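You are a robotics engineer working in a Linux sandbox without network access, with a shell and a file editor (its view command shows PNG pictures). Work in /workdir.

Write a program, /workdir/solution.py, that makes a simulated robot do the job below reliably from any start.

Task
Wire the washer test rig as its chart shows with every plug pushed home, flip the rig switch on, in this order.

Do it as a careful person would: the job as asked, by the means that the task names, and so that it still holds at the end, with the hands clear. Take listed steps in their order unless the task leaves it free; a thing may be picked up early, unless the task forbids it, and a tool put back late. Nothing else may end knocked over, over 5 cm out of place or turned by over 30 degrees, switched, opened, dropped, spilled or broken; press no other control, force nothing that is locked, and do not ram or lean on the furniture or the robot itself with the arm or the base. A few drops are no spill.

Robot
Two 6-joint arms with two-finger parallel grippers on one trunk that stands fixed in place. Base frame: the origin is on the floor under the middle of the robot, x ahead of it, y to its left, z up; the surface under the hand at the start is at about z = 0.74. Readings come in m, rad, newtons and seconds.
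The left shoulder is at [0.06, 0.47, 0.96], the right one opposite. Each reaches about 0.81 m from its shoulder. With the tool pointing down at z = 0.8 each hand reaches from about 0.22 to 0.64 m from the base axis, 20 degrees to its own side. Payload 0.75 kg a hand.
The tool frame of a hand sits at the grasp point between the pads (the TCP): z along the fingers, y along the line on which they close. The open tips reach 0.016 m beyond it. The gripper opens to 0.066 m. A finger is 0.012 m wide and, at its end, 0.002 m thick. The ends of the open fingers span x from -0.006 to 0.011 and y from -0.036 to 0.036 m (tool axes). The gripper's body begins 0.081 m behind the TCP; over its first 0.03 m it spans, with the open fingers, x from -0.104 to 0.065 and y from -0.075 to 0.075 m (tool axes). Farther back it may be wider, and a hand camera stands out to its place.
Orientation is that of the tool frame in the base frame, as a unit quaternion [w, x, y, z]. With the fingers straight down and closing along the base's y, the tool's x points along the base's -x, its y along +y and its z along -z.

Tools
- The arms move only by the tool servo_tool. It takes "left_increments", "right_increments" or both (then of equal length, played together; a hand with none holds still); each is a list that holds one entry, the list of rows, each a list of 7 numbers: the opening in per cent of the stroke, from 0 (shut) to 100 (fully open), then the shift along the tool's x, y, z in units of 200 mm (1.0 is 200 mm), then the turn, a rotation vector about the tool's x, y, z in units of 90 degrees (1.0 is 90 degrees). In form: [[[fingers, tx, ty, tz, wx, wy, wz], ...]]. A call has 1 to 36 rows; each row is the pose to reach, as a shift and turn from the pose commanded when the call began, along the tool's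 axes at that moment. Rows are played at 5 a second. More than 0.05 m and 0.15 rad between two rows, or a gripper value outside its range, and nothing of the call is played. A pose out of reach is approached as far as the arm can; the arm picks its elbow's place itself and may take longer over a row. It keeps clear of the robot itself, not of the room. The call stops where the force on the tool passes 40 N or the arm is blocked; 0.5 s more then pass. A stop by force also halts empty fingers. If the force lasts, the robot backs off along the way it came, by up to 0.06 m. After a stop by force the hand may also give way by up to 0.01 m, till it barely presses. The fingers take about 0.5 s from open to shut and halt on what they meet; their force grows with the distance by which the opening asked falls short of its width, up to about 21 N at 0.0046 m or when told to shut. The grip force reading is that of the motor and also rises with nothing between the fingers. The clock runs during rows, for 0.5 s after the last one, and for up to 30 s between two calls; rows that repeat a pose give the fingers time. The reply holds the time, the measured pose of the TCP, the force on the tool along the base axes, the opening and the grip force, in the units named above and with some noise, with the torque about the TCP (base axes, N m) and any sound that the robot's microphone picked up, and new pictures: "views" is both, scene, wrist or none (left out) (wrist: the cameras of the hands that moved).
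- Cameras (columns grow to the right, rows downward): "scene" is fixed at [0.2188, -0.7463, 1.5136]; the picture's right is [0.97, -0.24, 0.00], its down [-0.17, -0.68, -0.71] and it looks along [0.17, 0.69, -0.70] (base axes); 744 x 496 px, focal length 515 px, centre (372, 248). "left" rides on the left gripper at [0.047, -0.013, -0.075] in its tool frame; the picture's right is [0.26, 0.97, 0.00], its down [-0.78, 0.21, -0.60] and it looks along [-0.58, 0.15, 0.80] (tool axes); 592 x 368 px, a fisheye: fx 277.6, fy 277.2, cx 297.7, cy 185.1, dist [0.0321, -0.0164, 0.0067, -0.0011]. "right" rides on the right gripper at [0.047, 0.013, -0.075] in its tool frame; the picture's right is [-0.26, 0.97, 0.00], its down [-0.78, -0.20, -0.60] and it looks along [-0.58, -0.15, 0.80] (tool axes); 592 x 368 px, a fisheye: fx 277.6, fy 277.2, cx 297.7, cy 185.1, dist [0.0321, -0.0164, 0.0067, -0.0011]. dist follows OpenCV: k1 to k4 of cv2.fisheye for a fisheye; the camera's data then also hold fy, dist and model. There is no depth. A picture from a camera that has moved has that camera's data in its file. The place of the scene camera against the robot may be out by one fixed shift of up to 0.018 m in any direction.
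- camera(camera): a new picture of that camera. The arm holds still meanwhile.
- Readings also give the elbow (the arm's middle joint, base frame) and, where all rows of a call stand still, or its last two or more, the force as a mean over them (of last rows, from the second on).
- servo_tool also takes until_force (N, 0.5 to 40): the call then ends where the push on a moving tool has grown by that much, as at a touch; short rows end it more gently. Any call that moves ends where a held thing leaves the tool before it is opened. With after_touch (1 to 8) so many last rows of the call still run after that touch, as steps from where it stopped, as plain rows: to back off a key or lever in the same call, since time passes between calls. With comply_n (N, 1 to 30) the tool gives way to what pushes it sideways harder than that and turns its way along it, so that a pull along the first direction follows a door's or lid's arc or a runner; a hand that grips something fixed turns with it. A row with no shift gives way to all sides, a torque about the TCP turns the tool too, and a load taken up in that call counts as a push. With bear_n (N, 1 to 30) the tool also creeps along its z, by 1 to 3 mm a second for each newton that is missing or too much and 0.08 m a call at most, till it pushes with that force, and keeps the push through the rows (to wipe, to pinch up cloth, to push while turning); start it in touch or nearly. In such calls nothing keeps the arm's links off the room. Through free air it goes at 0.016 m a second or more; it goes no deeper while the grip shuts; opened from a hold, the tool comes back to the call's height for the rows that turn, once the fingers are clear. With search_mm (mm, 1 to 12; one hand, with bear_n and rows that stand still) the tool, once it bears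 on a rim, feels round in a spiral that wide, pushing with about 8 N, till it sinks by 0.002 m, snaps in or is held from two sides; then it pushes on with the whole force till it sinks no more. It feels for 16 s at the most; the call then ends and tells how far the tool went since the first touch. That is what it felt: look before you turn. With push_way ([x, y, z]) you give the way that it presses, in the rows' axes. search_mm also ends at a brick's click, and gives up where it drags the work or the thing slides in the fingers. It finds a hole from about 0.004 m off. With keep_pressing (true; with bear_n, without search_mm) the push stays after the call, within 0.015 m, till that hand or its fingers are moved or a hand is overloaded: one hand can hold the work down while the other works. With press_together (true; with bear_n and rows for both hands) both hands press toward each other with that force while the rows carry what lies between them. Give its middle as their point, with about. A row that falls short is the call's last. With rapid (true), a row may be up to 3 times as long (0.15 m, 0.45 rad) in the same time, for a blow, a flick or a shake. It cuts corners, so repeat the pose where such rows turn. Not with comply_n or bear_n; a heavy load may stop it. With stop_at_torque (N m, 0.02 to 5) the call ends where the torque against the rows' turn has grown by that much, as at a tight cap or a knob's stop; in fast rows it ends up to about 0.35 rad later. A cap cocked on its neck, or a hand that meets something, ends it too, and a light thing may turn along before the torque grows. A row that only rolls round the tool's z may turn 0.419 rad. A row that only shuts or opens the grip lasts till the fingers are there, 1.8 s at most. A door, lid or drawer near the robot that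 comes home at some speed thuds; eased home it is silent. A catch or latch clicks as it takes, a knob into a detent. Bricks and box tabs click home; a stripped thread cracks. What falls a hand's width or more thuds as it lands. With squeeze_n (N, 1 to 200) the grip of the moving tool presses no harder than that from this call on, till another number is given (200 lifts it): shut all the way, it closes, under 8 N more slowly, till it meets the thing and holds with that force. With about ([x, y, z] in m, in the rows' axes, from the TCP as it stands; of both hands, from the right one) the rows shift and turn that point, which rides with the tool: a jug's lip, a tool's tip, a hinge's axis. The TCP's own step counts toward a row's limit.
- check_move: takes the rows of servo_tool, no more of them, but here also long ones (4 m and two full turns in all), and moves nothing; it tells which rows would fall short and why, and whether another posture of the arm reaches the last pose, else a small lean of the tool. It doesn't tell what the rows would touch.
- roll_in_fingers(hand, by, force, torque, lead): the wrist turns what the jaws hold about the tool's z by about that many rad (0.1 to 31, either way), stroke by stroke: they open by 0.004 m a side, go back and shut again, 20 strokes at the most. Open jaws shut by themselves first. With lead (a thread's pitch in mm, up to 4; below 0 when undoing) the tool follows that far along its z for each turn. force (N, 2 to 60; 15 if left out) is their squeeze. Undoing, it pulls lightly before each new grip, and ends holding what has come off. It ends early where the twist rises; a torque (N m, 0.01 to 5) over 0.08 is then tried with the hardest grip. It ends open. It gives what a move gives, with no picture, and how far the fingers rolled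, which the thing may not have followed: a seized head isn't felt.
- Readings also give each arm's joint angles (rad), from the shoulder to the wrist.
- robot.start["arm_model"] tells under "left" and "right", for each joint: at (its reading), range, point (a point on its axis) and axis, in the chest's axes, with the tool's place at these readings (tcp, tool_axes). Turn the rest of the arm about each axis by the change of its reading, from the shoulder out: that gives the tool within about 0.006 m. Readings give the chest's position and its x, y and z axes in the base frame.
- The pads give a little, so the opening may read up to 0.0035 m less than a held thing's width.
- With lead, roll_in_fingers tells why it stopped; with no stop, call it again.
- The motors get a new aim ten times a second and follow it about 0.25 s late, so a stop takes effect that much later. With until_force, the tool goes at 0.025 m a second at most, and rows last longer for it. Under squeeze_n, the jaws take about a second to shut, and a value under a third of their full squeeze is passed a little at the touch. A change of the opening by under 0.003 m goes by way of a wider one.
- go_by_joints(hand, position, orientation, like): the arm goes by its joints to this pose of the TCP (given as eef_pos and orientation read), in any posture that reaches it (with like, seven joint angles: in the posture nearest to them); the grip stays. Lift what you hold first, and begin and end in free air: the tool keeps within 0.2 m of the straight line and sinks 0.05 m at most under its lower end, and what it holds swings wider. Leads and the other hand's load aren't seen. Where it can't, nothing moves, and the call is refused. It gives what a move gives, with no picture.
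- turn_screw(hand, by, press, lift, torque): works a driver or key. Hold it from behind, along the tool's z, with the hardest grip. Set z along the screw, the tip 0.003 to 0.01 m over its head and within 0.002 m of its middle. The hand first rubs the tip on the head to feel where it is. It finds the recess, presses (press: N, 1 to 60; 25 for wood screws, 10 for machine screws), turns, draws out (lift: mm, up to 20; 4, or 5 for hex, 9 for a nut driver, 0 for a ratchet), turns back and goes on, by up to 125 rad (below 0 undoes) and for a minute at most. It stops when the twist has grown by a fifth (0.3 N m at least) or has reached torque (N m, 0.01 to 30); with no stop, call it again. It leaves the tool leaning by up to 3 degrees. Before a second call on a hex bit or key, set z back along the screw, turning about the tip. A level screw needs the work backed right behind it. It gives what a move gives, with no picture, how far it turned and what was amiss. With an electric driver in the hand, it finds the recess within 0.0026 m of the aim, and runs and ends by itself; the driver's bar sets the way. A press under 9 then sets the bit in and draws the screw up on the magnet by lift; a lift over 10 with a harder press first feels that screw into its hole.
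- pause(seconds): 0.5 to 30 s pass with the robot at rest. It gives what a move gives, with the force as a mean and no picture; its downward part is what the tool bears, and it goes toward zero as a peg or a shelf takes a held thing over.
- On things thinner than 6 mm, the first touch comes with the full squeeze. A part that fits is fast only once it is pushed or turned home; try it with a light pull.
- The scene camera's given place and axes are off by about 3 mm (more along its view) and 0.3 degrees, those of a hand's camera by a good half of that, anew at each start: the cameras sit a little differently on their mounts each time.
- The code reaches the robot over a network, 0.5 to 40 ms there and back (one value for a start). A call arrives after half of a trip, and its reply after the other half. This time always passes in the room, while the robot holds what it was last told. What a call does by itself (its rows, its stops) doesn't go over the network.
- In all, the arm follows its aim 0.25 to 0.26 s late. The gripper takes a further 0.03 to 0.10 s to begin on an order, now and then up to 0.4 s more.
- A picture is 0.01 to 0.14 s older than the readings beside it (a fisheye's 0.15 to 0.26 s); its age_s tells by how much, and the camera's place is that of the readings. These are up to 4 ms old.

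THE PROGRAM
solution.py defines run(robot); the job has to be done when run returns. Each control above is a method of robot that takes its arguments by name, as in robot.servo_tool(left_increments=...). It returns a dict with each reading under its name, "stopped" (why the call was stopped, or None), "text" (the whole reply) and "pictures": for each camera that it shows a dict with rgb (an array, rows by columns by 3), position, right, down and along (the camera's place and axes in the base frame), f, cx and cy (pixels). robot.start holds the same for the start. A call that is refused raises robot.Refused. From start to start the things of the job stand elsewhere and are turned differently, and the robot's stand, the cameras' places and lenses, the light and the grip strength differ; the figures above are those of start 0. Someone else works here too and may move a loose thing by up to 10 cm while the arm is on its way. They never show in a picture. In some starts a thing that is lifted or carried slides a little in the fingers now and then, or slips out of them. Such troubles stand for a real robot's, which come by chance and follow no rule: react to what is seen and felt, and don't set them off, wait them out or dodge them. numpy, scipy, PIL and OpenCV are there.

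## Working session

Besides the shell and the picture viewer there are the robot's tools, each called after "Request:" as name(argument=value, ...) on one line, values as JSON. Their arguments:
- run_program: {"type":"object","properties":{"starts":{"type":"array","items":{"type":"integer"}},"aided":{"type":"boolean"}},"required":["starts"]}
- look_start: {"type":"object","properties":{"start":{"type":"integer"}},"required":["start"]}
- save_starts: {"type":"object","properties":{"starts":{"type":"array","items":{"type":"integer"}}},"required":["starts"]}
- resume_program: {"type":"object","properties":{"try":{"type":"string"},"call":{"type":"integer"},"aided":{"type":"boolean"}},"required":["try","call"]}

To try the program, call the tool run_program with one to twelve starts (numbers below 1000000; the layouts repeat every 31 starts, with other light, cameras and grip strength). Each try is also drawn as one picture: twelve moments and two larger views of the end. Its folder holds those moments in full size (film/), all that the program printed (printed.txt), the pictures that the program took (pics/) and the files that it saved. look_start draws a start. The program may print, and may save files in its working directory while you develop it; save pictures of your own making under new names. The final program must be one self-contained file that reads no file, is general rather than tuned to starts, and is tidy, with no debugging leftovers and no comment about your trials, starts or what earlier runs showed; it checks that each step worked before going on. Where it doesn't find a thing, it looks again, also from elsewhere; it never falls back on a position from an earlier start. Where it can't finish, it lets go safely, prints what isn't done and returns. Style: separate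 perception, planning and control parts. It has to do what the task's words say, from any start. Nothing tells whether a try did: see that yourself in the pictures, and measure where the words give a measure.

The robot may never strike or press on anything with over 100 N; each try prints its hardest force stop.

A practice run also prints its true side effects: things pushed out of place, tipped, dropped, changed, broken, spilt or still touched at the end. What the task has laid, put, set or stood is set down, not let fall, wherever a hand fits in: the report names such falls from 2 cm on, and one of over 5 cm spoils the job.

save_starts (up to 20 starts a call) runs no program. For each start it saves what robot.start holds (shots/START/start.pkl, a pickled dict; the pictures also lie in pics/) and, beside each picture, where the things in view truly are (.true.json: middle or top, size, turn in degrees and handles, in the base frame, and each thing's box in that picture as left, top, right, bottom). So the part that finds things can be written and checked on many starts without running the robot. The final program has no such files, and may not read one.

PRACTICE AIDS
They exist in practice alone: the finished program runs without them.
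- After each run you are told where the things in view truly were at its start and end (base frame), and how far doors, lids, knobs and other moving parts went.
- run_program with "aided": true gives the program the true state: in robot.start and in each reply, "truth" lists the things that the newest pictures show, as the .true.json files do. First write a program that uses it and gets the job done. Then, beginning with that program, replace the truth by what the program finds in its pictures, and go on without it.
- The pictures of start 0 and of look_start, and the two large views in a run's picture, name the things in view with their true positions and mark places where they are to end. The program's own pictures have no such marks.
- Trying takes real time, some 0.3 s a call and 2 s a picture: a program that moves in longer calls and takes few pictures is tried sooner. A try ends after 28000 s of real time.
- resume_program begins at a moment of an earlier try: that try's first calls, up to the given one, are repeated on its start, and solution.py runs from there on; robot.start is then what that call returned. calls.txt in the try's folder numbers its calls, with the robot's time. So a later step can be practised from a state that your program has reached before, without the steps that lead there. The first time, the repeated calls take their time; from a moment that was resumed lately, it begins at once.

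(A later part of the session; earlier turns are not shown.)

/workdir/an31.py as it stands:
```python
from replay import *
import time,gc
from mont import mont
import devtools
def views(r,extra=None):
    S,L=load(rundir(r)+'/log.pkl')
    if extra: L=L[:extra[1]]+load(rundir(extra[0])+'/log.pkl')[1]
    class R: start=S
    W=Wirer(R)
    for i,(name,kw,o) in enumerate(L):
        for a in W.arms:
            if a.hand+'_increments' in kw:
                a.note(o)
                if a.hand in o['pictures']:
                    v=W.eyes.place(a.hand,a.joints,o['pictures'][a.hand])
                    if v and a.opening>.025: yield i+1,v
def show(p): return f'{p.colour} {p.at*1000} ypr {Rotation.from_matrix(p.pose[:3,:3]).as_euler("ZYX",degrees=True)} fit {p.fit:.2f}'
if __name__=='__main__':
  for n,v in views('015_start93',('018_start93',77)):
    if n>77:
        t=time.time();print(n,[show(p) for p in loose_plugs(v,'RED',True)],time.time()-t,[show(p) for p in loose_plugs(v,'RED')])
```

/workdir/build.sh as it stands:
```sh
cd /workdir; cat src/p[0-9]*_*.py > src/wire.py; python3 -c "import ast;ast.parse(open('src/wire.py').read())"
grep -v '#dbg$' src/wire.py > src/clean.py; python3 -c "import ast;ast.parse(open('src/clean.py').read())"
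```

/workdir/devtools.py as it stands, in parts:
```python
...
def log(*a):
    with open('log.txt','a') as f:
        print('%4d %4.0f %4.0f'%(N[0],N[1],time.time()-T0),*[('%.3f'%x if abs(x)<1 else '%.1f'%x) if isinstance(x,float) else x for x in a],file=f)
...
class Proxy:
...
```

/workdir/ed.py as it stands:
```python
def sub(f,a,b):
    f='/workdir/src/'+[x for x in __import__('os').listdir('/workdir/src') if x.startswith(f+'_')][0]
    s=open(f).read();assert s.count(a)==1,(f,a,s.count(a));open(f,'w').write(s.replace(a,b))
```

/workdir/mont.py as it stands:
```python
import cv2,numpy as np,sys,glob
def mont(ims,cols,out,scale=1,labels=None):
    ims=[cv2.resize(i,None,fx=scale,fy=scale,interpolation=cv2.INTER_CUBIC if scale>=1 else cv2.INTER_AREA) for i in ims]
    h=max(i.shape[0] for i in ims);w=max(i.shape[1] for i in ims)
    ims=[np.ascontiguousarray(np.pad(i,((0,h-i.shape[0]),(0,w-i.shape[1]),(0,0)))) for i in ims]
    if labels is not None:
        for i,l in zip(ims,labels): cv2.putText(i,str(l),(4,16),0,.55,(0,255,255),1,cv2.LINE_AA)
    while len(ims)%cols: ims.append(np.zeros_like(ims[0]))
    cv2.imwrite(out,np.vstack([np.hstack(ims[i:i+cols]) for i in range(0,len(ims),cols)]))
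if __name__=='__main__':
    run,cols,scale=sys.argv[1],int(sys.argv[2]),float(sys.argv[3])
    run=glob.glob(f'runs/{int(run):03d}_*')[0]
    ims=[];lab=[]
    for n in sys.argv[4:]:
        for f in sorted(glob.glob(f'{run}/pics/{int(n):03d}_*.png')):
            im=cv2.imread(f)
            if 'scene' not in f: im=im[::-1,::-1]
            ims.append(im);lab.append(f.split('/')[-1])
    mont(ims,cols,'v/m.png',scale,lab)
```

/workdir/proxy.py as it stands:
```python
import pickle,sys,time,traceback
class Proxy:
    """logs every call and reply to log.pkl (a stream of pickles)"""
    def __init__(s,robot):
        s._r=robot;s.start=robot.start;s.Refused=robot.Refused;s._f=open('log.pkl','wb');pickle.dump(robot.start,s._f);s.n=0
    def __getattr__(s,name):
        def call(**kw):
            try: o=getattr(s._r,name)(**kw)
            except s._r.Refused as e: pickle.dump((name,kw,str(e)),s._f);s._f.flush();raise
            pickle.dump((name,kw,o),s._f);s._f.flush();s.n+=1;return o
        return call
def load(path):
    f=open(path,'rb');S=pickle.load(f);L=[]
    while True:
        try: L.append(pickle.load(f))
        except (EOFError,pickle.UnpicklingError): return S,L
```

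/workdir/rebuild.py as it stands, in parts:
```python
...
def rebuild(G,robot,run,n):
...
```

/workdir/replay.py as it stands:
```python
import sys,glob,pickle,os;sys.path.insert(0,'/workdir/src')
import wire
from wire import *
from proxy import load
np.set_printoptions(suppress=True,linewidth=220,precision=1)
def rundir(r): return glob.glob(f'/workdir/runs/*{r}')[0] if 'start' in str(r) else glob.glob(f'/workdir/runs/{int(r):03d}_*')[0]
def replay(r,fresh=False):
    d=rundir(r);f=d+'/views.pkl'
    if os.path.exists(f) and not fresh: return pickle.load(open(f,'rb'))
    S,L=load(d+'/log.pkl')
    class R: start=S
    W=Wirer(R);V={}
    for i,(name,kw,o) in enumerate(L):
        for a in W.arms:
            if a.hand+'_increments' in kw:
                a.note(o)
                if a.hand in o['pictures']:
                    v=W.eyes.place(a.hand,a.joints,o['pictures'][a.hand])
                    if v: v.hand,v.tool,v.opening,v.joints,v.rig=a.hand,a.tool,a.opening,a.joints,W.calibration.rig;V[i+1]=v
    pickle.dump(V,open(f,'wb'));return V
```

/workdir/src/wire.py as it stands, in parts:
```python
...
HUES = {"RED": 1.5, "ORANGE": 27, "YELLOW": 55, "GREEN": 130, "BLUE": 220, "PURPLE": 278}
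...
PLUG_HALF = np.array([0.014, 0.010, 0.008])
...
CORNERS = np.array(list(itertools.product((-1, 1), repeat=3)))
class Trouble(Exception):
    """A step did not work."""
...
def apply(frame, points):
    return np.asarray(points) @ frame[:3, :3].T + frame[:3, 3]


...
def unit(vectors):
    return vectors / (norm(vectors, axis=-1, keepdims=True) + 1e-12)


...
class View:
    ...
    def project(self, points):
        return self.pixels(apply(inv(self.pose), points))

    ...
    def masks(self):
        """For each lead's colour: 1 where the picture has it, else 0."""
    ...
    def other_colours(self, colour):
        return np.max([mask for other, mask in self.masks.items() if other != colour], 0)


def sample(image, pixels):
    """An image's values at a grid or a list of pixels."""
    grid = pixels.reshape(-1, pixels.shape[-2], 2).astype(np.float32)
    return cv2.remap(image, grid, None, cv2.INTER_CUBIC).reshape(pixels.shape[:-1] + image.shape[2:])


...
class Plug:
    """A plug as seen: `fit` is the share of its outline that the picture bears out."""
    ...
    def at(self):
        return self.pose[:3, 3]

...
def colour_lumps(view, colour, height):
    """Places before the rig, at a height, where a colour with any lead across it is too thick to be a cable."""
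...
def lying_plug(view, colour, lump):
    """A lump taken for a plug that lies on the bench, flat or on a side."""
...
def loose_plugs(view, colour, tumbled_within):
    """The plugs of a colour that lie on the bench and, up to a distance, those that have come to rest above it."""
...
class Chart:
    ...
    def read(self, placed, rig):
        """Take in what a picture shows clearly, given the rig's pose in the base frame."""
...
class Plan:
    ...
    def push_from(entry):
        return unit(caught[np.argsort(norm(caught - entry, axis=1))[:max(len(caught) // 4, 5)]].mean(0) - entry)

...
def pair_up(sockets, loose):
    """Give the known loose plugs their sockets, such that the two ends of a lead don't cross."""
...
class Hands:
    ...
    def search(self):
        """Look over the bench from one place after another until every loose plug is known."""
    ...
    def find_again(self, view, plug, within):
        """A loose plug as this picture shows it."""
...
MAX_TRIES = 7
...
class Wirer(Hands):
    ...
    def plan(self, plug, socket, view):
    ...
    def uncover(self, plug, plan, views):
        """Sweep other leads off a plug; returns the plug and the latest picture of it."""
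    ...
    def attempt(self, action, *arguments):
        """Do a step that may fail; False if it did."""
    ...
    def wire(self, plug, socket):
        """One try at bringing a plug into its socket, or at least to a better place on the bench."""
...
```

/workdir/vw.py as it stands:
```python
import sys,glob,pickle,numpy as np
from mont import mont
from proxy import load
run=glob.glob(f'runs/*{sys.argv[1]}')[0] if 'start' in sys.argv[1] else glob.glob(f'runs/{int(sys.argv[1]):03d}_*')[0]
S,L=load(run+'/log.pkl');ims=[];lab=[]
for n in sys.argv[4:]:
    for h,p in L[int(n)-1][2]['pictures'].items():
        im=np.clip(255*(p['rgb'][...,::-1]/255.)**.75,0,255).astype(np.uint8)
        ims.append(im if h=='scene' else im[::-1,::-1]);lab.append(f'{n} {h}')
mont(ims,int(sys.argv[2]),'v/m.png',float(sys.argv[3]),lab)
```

View /workdir/runs/027_start150/film.png

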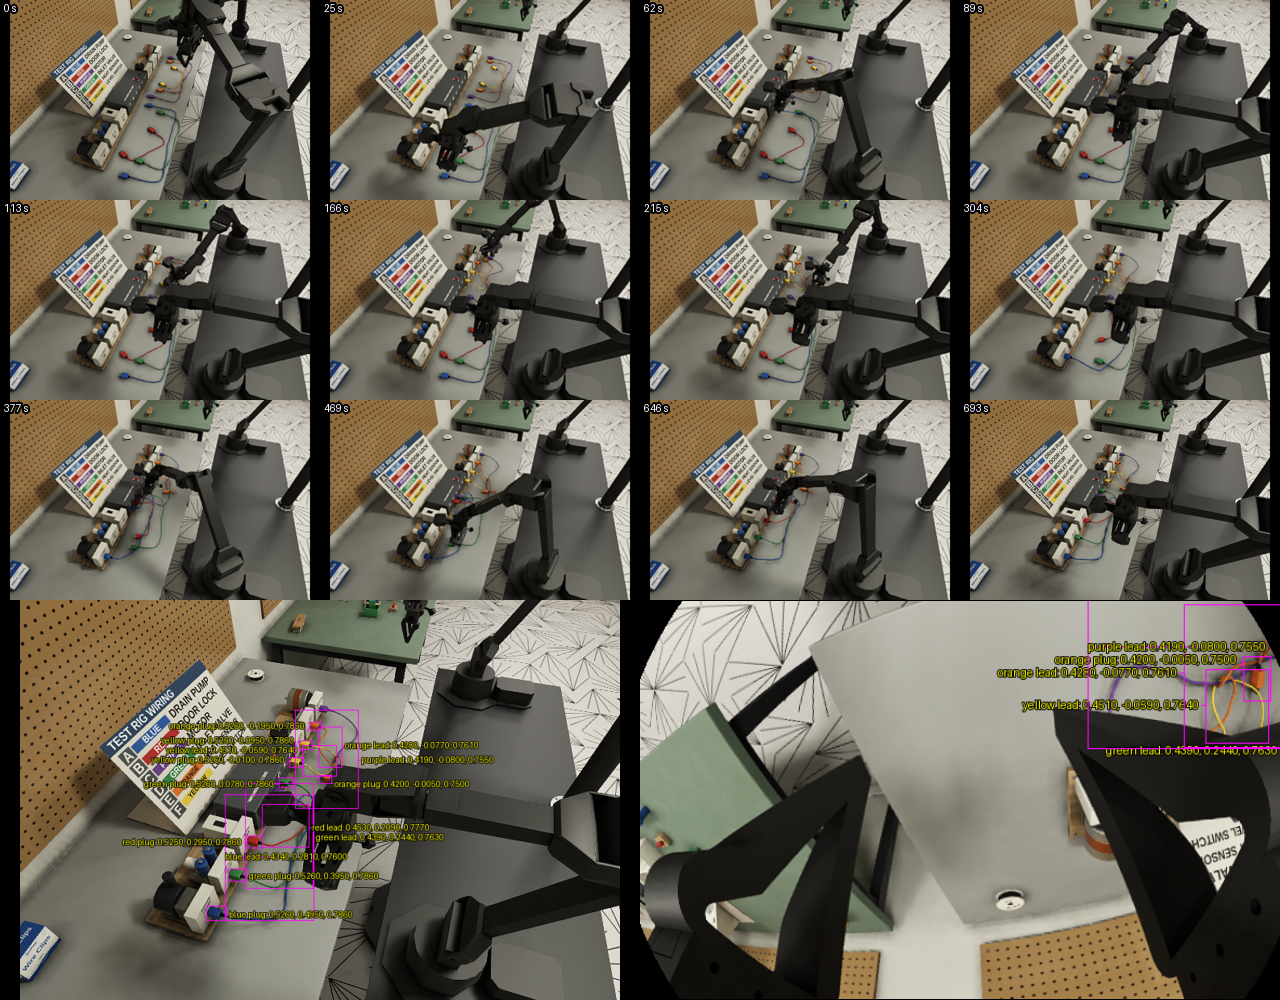

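```bash
cd /workdir; sed -n 18,27p runs/027_start150/log.txt | cut -c1-120; cat > an38.py <<'E'
from an31 import *
ims=[];lab=[]
for n,v in views('027_start150'):
    if n>29: break
    out=[]
    for c in ('ORANGE','YELLOW','RED'):
        for p in loose_plugs(v,c,0):
            px=v.project(p.at+[0,0,.008]).astype(int);col=(v.rgb[px[1]-1:px[1]+2,px[0]-1:px[0]+2].reshape(-1,3).mean(0))
            hsv=cv2.cvtColor(np.float32([[col/v.white]]),cv2.COLOR_RGB2HSV)[0,0]
            if p.at[1]<0: out.append(f'{c} {p.at*1000} fit {p.fit:.2f} rgb {col} hue {hsv[0]:.0f} sat {hsv[1]:.2f}')
    print(n,'white',np.round(v.white*100),*out,sep='\n   ')
    if n in (11,12,13):
        im=v.rgb[...,::-1].copy();ims.append(im[::-1,::-1].copy());lab.append(str(n))
        im[v.masks['ORANGE']>0]=(255,0,255);im[v.masks['YELLOW']>0]=(255,255,0);ims.append(im[::-1,::-1].copy());lab.append(str(n))
mont(ims,2,'v/m.png',1,lab)
E
python3 an38.py
```

```text
  27   72  128   seated A 0.972 [ -1.   -0.8   0.1 -13.1  -2.6  12.5]
  27   72  128 order cost 1.6
  27   72  128 wire ORANGE HEAT SENSOR [ -96.6 -147.8    7.6] -16.3
  29   80  136   seen [-98.4 -94.9   8. ] 8.2 fit 0.780 up 1.000 marks 10
  29   80  136   plan right 0.142 25 0 0 [ -14. -295.   46.]
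  30   83  140   seen [-97.8 -94.9   7.8] 7.7 fit 0.934 up 1.000 marks 4
  30   83  140   room [19. 19.]
  31   85  141    near [-1.   2.3 -0.1]
  33   88  143    near [ 0.9 -0.9  0.9]
  34   89  143   down [-0.8  0.5 -0.8] [ -6.8 -11.3   4. ]
3
   white
   [107. 102.  90.]
4
   white
   [106. 102.  92.]
   ORANGE [ -78.5 -381.7    8.2] fit 0.98 rgb [228.6 132.6  51.4] hue 28 sat 0.74
   ORANGE [-98.3 -95.1   7.5] fit 0.99 rgb [211.  107.8  38.2] hue 25 sat 0.79
   YELLOW [-126.1 -321.9    7.5] fit 0.97 rgb [238.7 209.6  74.8] hue 52 sat 0.64
   YELLOW [ -96.8 -147.8    7.5] fit 0.83 rgb [221.6 189.3  60.2] hue 51 sat 0.69
5
   white
   [106. 102.  92.]
   ORANGE [-98.3 -95.2   7.3] fit 0.99 rgb [229.  119.1  42.4] hue 25 sat 0.79
   YELLOW [ -96.6 -147.8    7.4] fit 0.96 rgb [235.3 200.7  65.6] hue 50 sat 0.68
6
   white
   [106. 102.  92.]
7
   white
   [106. 102.  93.]
10
   white
   [108. 101.  91.]
   ORANGE [-98.3 -94.8   8.1] fit 0.98 rgb [191.4  88.8  31.9] hue 22 sat 0.80
   ORANGE [ -78.2 -382.6    8.3] fit 0.94 rgb [227.2 128.8  59.6] hue 26 sat 0.69
   ORANGE [ -96.8 -147.7    8. ] fit 0.96 rgb [219.9 181.2  58.6] hue 50 sat 0.69
   YELLOW [-125.3 -323.6    7.6] fit 0.69 rgb [214.2 175.8  60. ] hue 49 sat 0.67
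   YELLOW [ -96.6 -147.9    7.8] fit 0.96 rgb [219.9 181.2  58.6] hue 50 sat 0.69
11
   white
   [108. 101.  92.]
   ORANGE [-98.4 -95.2   7.7] fit 0.95 rgb [237.4 122.3  43.7] hue 26 sat 0.78
   YELLOW [-126.1 -322.6    7.6] fit 0.97 rgb [234.4 193.6  62.4] hue 50 sat 0.69
   YELLOW [ -96.9 -148.5    7.6] fit 0.93 rgb [252.  214.6  73. ] hue 52 sat 0.66
12
   white
   [107. 101.  92.]
   ORANGE [-98.8 -94.5   7.9] fit 0.89 rgb [231.7 118.2  42.1] hue 25 sat 0.79
   YELLOW [-126.2 -321.8    7.7] fit 0.87 rgb [254.8 220.9  80. ] hue 53 sat 0.64
13
   white
   [107. 100.  92.]
   ORANGE [ -78.2 -381.3    7.9] fit 0.97 rgb [254.7 149.8  54.1] hue 30 sat 0.75
   YELLOW [ -96.8 -147.1    7.9] fit 0.98 rgb [254.7 215.   70.7] hue 51 sat 0.68
   YELLOW [-126.1 -321.2    8.2] fit 0.96 rgb [254.8 236.8  85.1] hue 59 sat 0.61
15
   white
   [106. 102.  92.]
   ORANGE [-98.3 -95.    7.5] fit 0.99 rgb [224.3 115.2  41.3] hue 25 sat 0.79
   ORANGE [ -96.6 -147.8    7.6] fit 0.96 rgb [232.4 198.9  64.8] hue 51 sat 0.68
   YELLOW [ -96.5 -148.2    7.2] fit 0.95 rgb [232.4 198.9  64.8] hue 51 sat 0.68
16
   white
   [107. 102.  91.]
27
   white
   [106. 102.  92.]
29
   white
   [108. 101.  92.]
   ORANGE [ -78.2 -381.9    8.2] fit 0.97 rgb [212.9 110.1  42.6] hue 25 sat 0.76
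   ORANGE [-98.4 -94.9   8. ] fit 0.78 rgb [216.1 108.7  37.6] hue 25 sat 0.80
   YELLOW [-125.8 -322.5    7.5] fit 0.98 rgb [237.9 204.9  72.9] hue 53 sat 0.64
   YELLOW [ -96.9 -147.8    8. ] fit 0.98 rgb [218.7 180.7  55.6] hue 50 sat 0.70
```

View /workdir/v/m.png

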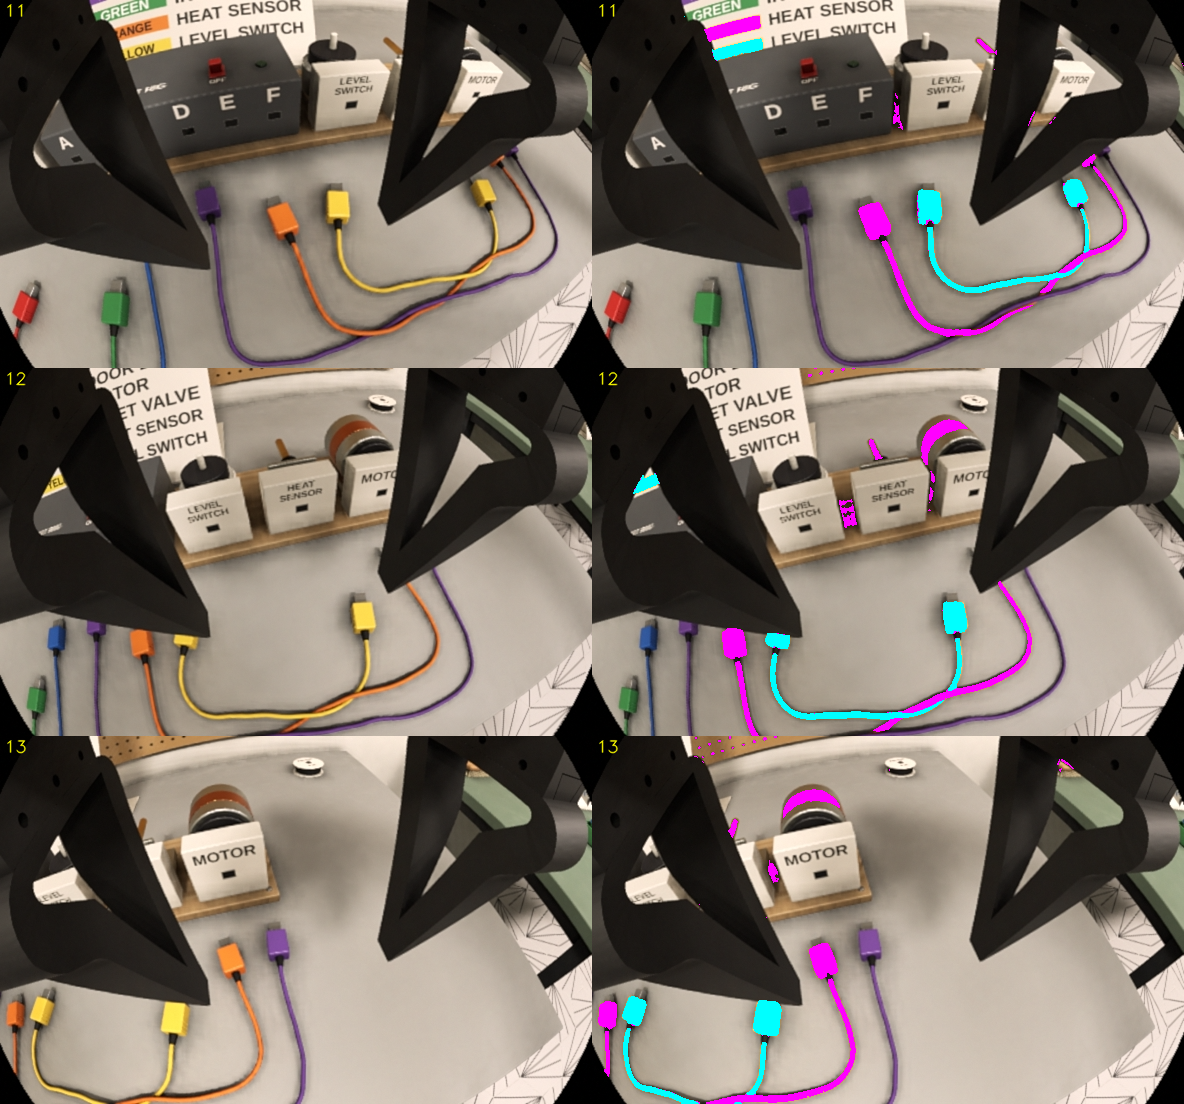

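```bash
cd /workdir; awk '$1>=164 && $1<=215' runs/027_start150/log.txt | grep -v near | cut -c1-130; python3 vw.py 027_start150 3 0.8 165 166 167 170 171 172 177 191 198 205 213 214
```

```text
 164  354  472   seated C 0.940 [-1.3 -0.5  0.5 -2.  16.1 -0.2]
 164  354  472 order cost 4.2
 164  354  472 wire GREEN D [-123.7   77.4    7.1] -13.4
 165  356  475   seen [-123.3   76.7    7.7] -10.2 fit 0.866 up 1.000 marks 11
 165  356  475   plan left 0.052 25 0 0 [-14. -22.  46.]
 166  358  478   seen [-123.8   76.5    8.4] -11.2 fit 0.961 up 0.999 marks 6
 169  363  482   stroke [-123.9   70.5   19.6] [-132.    86.9   19.6] [ 1.8 -0.9  0.1] [ 6.8 -7.8 -4.6]
 170  364  486   seen [-124.9   94.4    8. ] -9.1 fit 0.834 up 1.000 marks 5
 170  364  486   stroke moved the plug
 172  368  491   seen [-122.4   93.6    7.8] -5.3 fit 0.895 up 1.000 marks 2
 172  368  491   room [19. 19.]
 174  371  495   down [ 0.3 -0.6 -0.4] [-5.3  4.1  4. ]
 175  372  498   shut 19.2
 175  372  498   drawn out
 177  377  510   held 0.697 [ -1.3   0.   -5.    4.3 744.4  -4.7] marks 7
 181  384  527    feed [ 5.3 -1.3 -2.9] [-15.6  15.4   6.1]
 182  386  529    push [ 5.6 -2.5 -3.7] [-20.7  17.1   5.4] True False
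 183  387  531    push [ 6.8 -3.  -5.4] [-22.4  18.    3.5] True False
 184  388  533    push [ 7.9 -3.7 -5.7] [-23.4  18.2   3.3] True False
 185  389  534    push [ 8.4 -3.9 -6.2] [-23.1  13.8   2.7] True False
 186  390  536    push [ 9.4 -4.3 -6.3] [-25.3  14.7   1.7] True False
 187  391  538    push [ 9.7 -4.5 -6.4] [-28.5  15.9   2.1] True False
 188  392  541    push [12.1 -4.4 -6.1] [-25.1  15.6  -0.8] True False
 189  394  543    push [14.5 -4.8 -6.5] [-28.9  17.2   2.4] True False
 190  395  545    push [15.  -4.5 -6.1] [-30.6  16.4   1.5] True False
 192  399  555   held 0.661 [-0.3  0.2 -1.3 -9.4 85.3  1.3] marks 12
 196  405  566    feed [ 9.8  0.4 -0.9] [-6.1  7.4  4.6]
 197  406  570    push [16.3  4.   2.7] [-7.3  8.8  4.2] True False
 199  410  581   held 0.664 [-0.8 -0.1  0.  -4.7  3.4 -4.4] marks 9
 201  413  587    feed [10.  -1.3  2.1] [-7.3  8.4  5. ]
 202  414  589    push [14.8  1.1  5.4] [-6.9  8.5  4.8] True False
 203  415  591    push [17.6  2.9  6.5] [-8.1  7.7  3.6] True False
 204  416  593 TEXT heard: pop
 205  420  600   held 0.688 [ -1.1   0.   -0.1  -1.4 -10.6   3.1] marks 11
 209  425  611    feed [ 9.4  1.2 -1.7] [-6.4  6.3  4.4]
 210  426  614    push [15.9  2.9  0.1] [-7.3  7.6  5.5] True False
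 213  430  623   seated D 0.000 [0. 0. 0. 0. 0. 0.]
 215  435  630   seated D 0.000 [0. 0. 0. 0. 0. 0.]
 215  435  630 TROUBLE there is no plug in D
```

View /workdir/v/m.png

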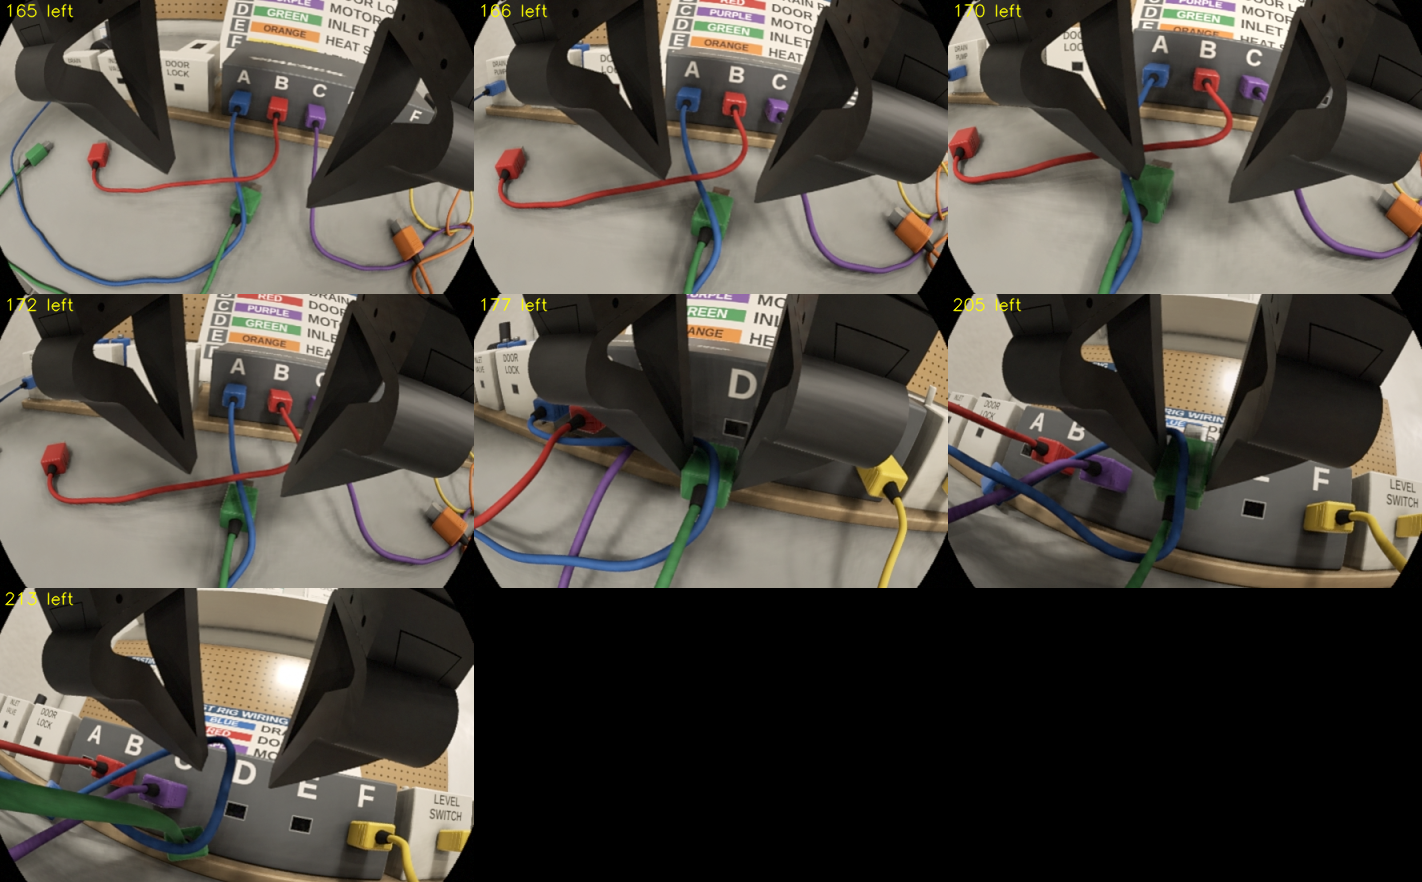

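```bash
cd /workdir; cat > e1.py <<'E'
from ed import sub
sub('p3','''def in_line(view, first, second):''','''def has_its_colour(view, plug):
    """Whether a plug's body shows more of its own colour than of any other."""
    body = view.project(apply(plug.pose, CORNERS[:, None] * np.linspace(0.1, 0.7, 4)[:, None] * PLUG_HALF))
    return max(HUES, key=lambda colour: sample(view.masks[colour], body).mean()) == plug.colour


def in_line(view, first, second):''')
sub('p3','''    fits = [lying_plug(view, colour, lump) for lump in colour_lumps(view, colour, 0.010)]
''','''    fits = [lying_plug(view, colour, lump) for lump in colour_lumps(view, colour, 0.010)]
''')
sub('p3','''        if plug.fit > 0.5 and all(norm''','''        if plug.fit > 0.5 and has_its_colour(view, plug) and all(norm''')
E
python3 e1.py; sh build.sh
cat > an39.py <<'E'
# crops of the last look before each grasp and of the first held view, for picks that had strokes or were drawn out
import sys,glob,re,cv2,numpy as np
rows=[]
for d in sorted(sum([glob.glob(f'runs/{int(a):03d}_*') for a in sys.argv[1:]],[])):
    L=open(d+'/log.txt').read().splitlines();C=cv2.imread(d+'/crops.jpg');k=-1;ev=[]
    for l in L:
        w=l[15:].split()
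        if not w: continue
        if w[0] in('seen','held','seated','inspect'): k+=1
        if w[0]=='TROUBLE' and "isn't where" in l: k+=1
        if w[0]=='wire': ev.append(dict(name=' '.join(w[1:3]),seen=[],held=[],st=0,moved=0,drawn=0,n=l[:4].strip()))
        if not ev: continue
        e=ev[-1]
        if w[0]=='seen': e['seen'].append(k)
        if w[0]=='held': e['held'].append(k)
        if w[0]=='stroke': e['moved' if 'moved' in l else 'st']+=1
        if w[0]=='drawn': e['drawn']=1
    crop=lambda k:C[k//12*150:k//12*150+150,k%12*150:k%12*150+150]
    for e in ev:
        if e['st'] and e['held']:
            im=np.hstack([crop(e['seen'][1]),crop(e['seen'][-1]),crop(e['held'][0]),np.zeros((150,6,3),np.uint8)]).copy()
            cv2.putText(im,f"{d[5:].replace('_start','/')} s{e['st']} m{e['moved']} d{e['drawn']}",(2,145),0,.45,(255,255,0),1,cv2.LINE_AA)
            rows.append(cv2.resize(im,None,fx=.72,fy=.72,interpolation=cv2.INTER_AREA))
print(len(rows));rows+=[rows[0]*0]*(-len(rows)%5)
cv2.imwrite('v/m.png',np.vstack([np.hstack(rows[i:i+5]) for i in range(0,len(rows),5)]))
E
python3 an39.py 26 27
```

```text
21
```

View /workdir/v/m.png

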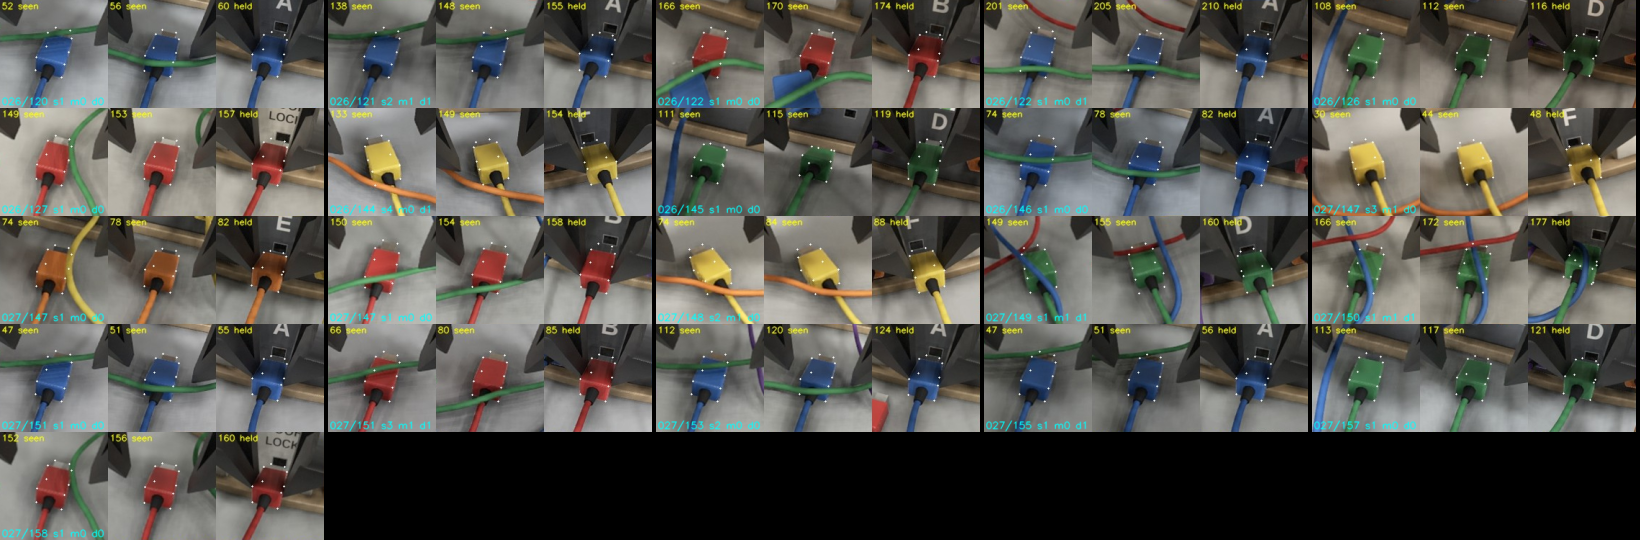

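```bash
cd /workdir; cat > e1.py <<'E'
from ed import sub
sub('p3','''def nose_is_covered(view, plug):''','''def lead_lies_along(view, plug):
    """Whether another lead runs along a plug's top, so that it would end up between the fingers."""
    top = [[[x, y, PLUG_HALF[2] + 0.0025] for y in np.linspace(-0.007, 0.007, 15)] for x in (-0.008, -0.003, 0.002, 0.007)]
    return (sample(view.other_colours(plug.colour), view.project(apply(plug.pose, top))).sum(1) > 2.5).all()


def nose_is_covered(view, plug):''')
sub('p5','''def clearing_stroke(taken, plug, plan, gap, solids):''','''def sweeping_way(spots, onward):
    """The way in which a lead that takes up these spots of a plug is best pushed.

    One that lies across goes back, away from where the plug is bound.  One that lies along rises toward
    the rig, so it passes over the nose more easily than over the tail.
    """
    along = np.linalg.svd(spots - spots.mean(0), full_matrices=False)[2][0]
    if abs(along[0]) < abs(along[1]):
        return -onward - [1, 0]
    return 2 * np.array([abs(along[1]), -np.sign(along[1]) * along[0]])


def clearing_stroke(taken, plug, plan, gap, solids):''')
sub('p5','''    onward = unit(apply(inv(frame), plan.goal[:3, 3])[:2])
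''','''    liked = sweeping_way(caught, unit(apply(inv(frame), plan.goal[:3, 3])[:2]))
    log("  liked", liked * 10)  #dbg
''')
sub('p5','''norm(entry) + 0.005 * push_from(entry) @ (onward + [1, 0])''','''norm(entry) - 0.005 * push_from(entry) @ liked''')
sub('p7','''            plug, view = self.uncover(plug, plan, [overview, view])
''','''            plug, view = self.uncover(plug, plan, [overview, view])
            if lead_lies_along(view, plug) and tries < MAX_TRIES - 2:
                raise Trouble(f"a lead still lies along the {plug.colour} plug")
''')
sub('p7','''        plug = self.find_again(overview, plug, 0.12)
''','''        plug = self.find_again(overview, plug, 0.12)
        if any(other is not socket and norm(known.at - plug.at) < 0.015
               for known, other in pair_up(self.sockets, self.eyes.loose)):
            raise Trouble(f"this {plug.colour} plug is the one for the other socket")
''')
E
python3 e1.py; sh build.sh
cat > res.py <<'E'
import sys
run,n,body=sys.argv[1],int(sys.argv[2]),sys.argv[3]
open('solution.py','w').write(open('src/wire.py').read()+f'''

def run(robot):
    from rebuild import rebuild
    w, loc = rebuild(globals(), Proxy(robot), "{run}", {n})
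    def one(name):
        plug, socket = next(p for p in pair_up(w.sockets, w.eyes.loose) if p[1].name == name)
        for _ in range(4):
            socket.tries += 1
            if w.attempt(w.wire, plug, socket) and socket.filled:
                return
            w.search()
            plug = next(p for p in pair_up(w.sockets, w.eyes.loose) if p[1].name == name)[0]
    for s in w.sockets: s.tries = 0
    {body}
''')
E
cat > an40.py <<'E'
from an31 import *
D=pickle.load(open('seen.pkl','rb'));k=0
for r,n,v,c,P,f in D:
    v.grey=cv2.cvtColor(v.rgb,cv2.COLOR_RGB2GRAY).astype(np.float32);p=Plug(c,P,f)
    if not has_its_colour(v,p): print('colour',r,n,c)
    if lead_lies_along(v,p): print('along',r,n,c)
    v.grey=None;v.__dict__.pop('masks')
for r,ns,c in (('027_start150',(10,15,165,166,170,172),None),('027_start149',(148,149,153,155),None)):
  for n,v in views(r):
    if n>max(ns): break
    if n in ns:
        print(r,n,[(p.colour,np.round(p.at[1]*1000),bool(lead_lies_along(v,p))) for c in (('GREEN',) if n>99 else ('ORANGE','YELLOW')) for p in loose_plugs(v,c,0)])
E
python3 an40.py; python3 res.py 027_start150 164 'one("D")'
```

```text
along 020_start101 105 GREEN
along 020_start101 106 GREEN
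along 020_start104 132 ORANGE
along 020_start104 133 ORANGE
027_start150 10 [('ORANGE', np.float64(-95.0), False), ('ORANGE', np.float64(-383.0), False), ('YELLOW', np.float64(-324.0), False), ('YELLOW', np.float64(-148.0), False)]
027_start150 15 [('ORANGE', np.float64(-95.0), False), ('YELLOW', np.float64(-148.0), False)]
027_start150 165 [('GREEN', np.float64(359.0), False), ('GREEN', np.float64(77.0), False)]
027_start150 166 []
027_start150 170 [('GREEN', np.float64(94.0), False)]
027_start150 172 [('GREEN', np.float64(94.0), True)]
027_start149 148 [('GREEN', np.float64(76.0), False)]
027_start149 149 [('GREEN', np.float64(76.0), False)]
027_start149 153 [('GREEN', np.float64(111.0), False)]
027_start149 155 [('GREEN', np.float64(109.0), False)]
```

Request:
resume_program(try="027_start150", call=164)

```text
start 150: the program ran to its end; ended at 416 s after 16 calls; force stops 0; side effects: none; picture: runs/028_start150/film.png
truly, at the start (base frame, m): blue lead middle [0.322, 0.326, 0.743]; blue plug middle [0.465, 0.138, 0.748], turned -85.0 degrees; blue plug middle [0.431, 0.537, 0.748], turned -85.0 degrees; green lead middle [0.293, 0.324, 0.744]; green plug middle [0.388, 0.166, 0.748], turned -98.0 degrees; green plug middle [0.395, 0.456, 0.748], turned -97.0 degrees; red lead middle [0.37, 0.383, 0.743]; red plug middle [0.395, 0.286, 0.748], turned -116.0 degrees; red plug middle [0.475, 0.449, 0.748], turned -116.0 degrees; yellow lead middle [0.361, -0.118, 0.745]; yellow plug middle [0.443, -0.048, 0.748], turned -107.0 degrees; yellow plug middle [0.414, -0.221, 0.748], turned -104.0 degrees; orange lead middle [0.355, -0.149, 0.745]; orange plug middle [0.441, 0.006, 0.748], turned -82.0 degrees; orange plug middle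 [0.462, -0.281, 0.748], turned -81.0 degrees; purple lead middle [0.347, -0.128, 0.743]
truly, at the end (base frame, m): blue lead middle [0.377, 0.337, 0.756]; blue plug middle [0.526, 0.21, 0.786], turned -90.0 degrees; blue plug middle [0.526, 0.495, 0.786], turned -90.0 degrees; green lead middle [0.302, 0.326, 0.744]; green plug middle [0.416, 0.176, 0.749], turned -102.0 degrees; green plug middle [0.395, 0.457, 0.748], turned -97.0 degrees; red lead middle [0.424, 0.232, 0.763]; red plug middle [0.526, 0.166, 0.786], turned -90.0 degrees; red plug middle [0.428, 0.355, 0.748], turned -64.0 degrees; yellow lead middle [0.451, -0.053, 0.763]; yellow plug middle [0.526, -0.01, 0.786], turned -90.0 degrees; orange lead middle [0.423, -0.074, 0.761]; orange plug middle [0.526, -0.195, 0.786], turned -90.0 degrees; orange plug middle [0.401, 0.013, 0.75], turned -106.0 degrees; purple lead middle [0.418, -0.076, 0.758]; purple plug middle [0.525, 0.122, 0.786], turned -90.0 degrees
Setback: the fingers didn't get hold of the ORANGE plug.
Setback: the GREEN plug isn't where it was.
Setback: the GREEN plug isn't where it was.
Setback: the GREEN plug isn't where it was.
Setback: the GREEN plug isn't where it was.
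```

```bash
cd /workdir; ls; ls src; wc -l src/*.py; cat build.sh; cat ed.py
```

```text
D6.pkl
__pycache__
an10.py
an11.py
an12.py
an13.py
an14.py
an15.py
an16.py
an17.py
an18.py
an19.py
an20.py
an21.py
an22.py
an23.py
an24.py
an25.py
an26.py
an27.py
an28.py
an29.py
an30.py
an31.py
an32.py
an33.py
an34.py
an35.py
an36.py
an37.py
an38.py
an39.py
an40.py
an5.py
an6.py
an7.py
an8.py
an9.py
build.sh
ch1.py
ch2.py
crops.jpg
dbg.py
devtools.py
e1.py
ed.py
ends.py
exp_base.py
fing.py
fitfont.py
geo.py
glob0.py
hang.pkl
inject.py
inject2.py
kin0.py
loc0.py
log.txt
ml.py
ml6.py
mont.py
ortho0.py
ortho1.py
pics
poses6.pkl
proxy.py
rebuild.py
replay.py
res.py
rig0.pkl
rigs0.pkl
runs
seen.pkl
sfm.py
shots
solution.py
src
src_v1
src_v2
src_v3
src_v4
start0
summ.py
sw1.py
sw2.py
t1.py
t2.py
t3.py
t4.py
t5.py
t6.py
t7.py
t8.py
v
views6.pkl
vw.py
__pycache__
clean.py
font.py
p0_head.py
p1_font.py
p2_rig.py
p3_plug.py
p4_chart.py
p5_plan.py
p6_arm.py
p7_job.py
wire.py
  1967 src/clean.py
    53 src/font.py
   162 src/p0_head.py
    56 src/p1_font.py
   384 src/p2_rig.py
   286 src/p3_plug.py
   178 src/p4_chart.py
   352 src/p5_plan.py
   150 src/p6_arm.py
   433 src/p7_job.py
  2001 src/wire.py
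  6022 total
cd /workdir; cat src/p[0-9]*_*.py > src/wire.py; python3 -c "import ast;ast.parse(open('src/wire.py').read())"
grep -v '#dbg$' src/wire.py > src/clean.py; python3 -c "import ast;ast.parse(open('src/clean.py').read())"
def sub(f,a,b):
    f='/workdir/src/'+[x for x in __import__('os').listdir('/workdir/src') if x.startswith(f+'_')][0]
    s=open(f).read();assert s.count(a)==1,(f,a,s.count(a));open(f,'w').write(s.replace(a,b))
```

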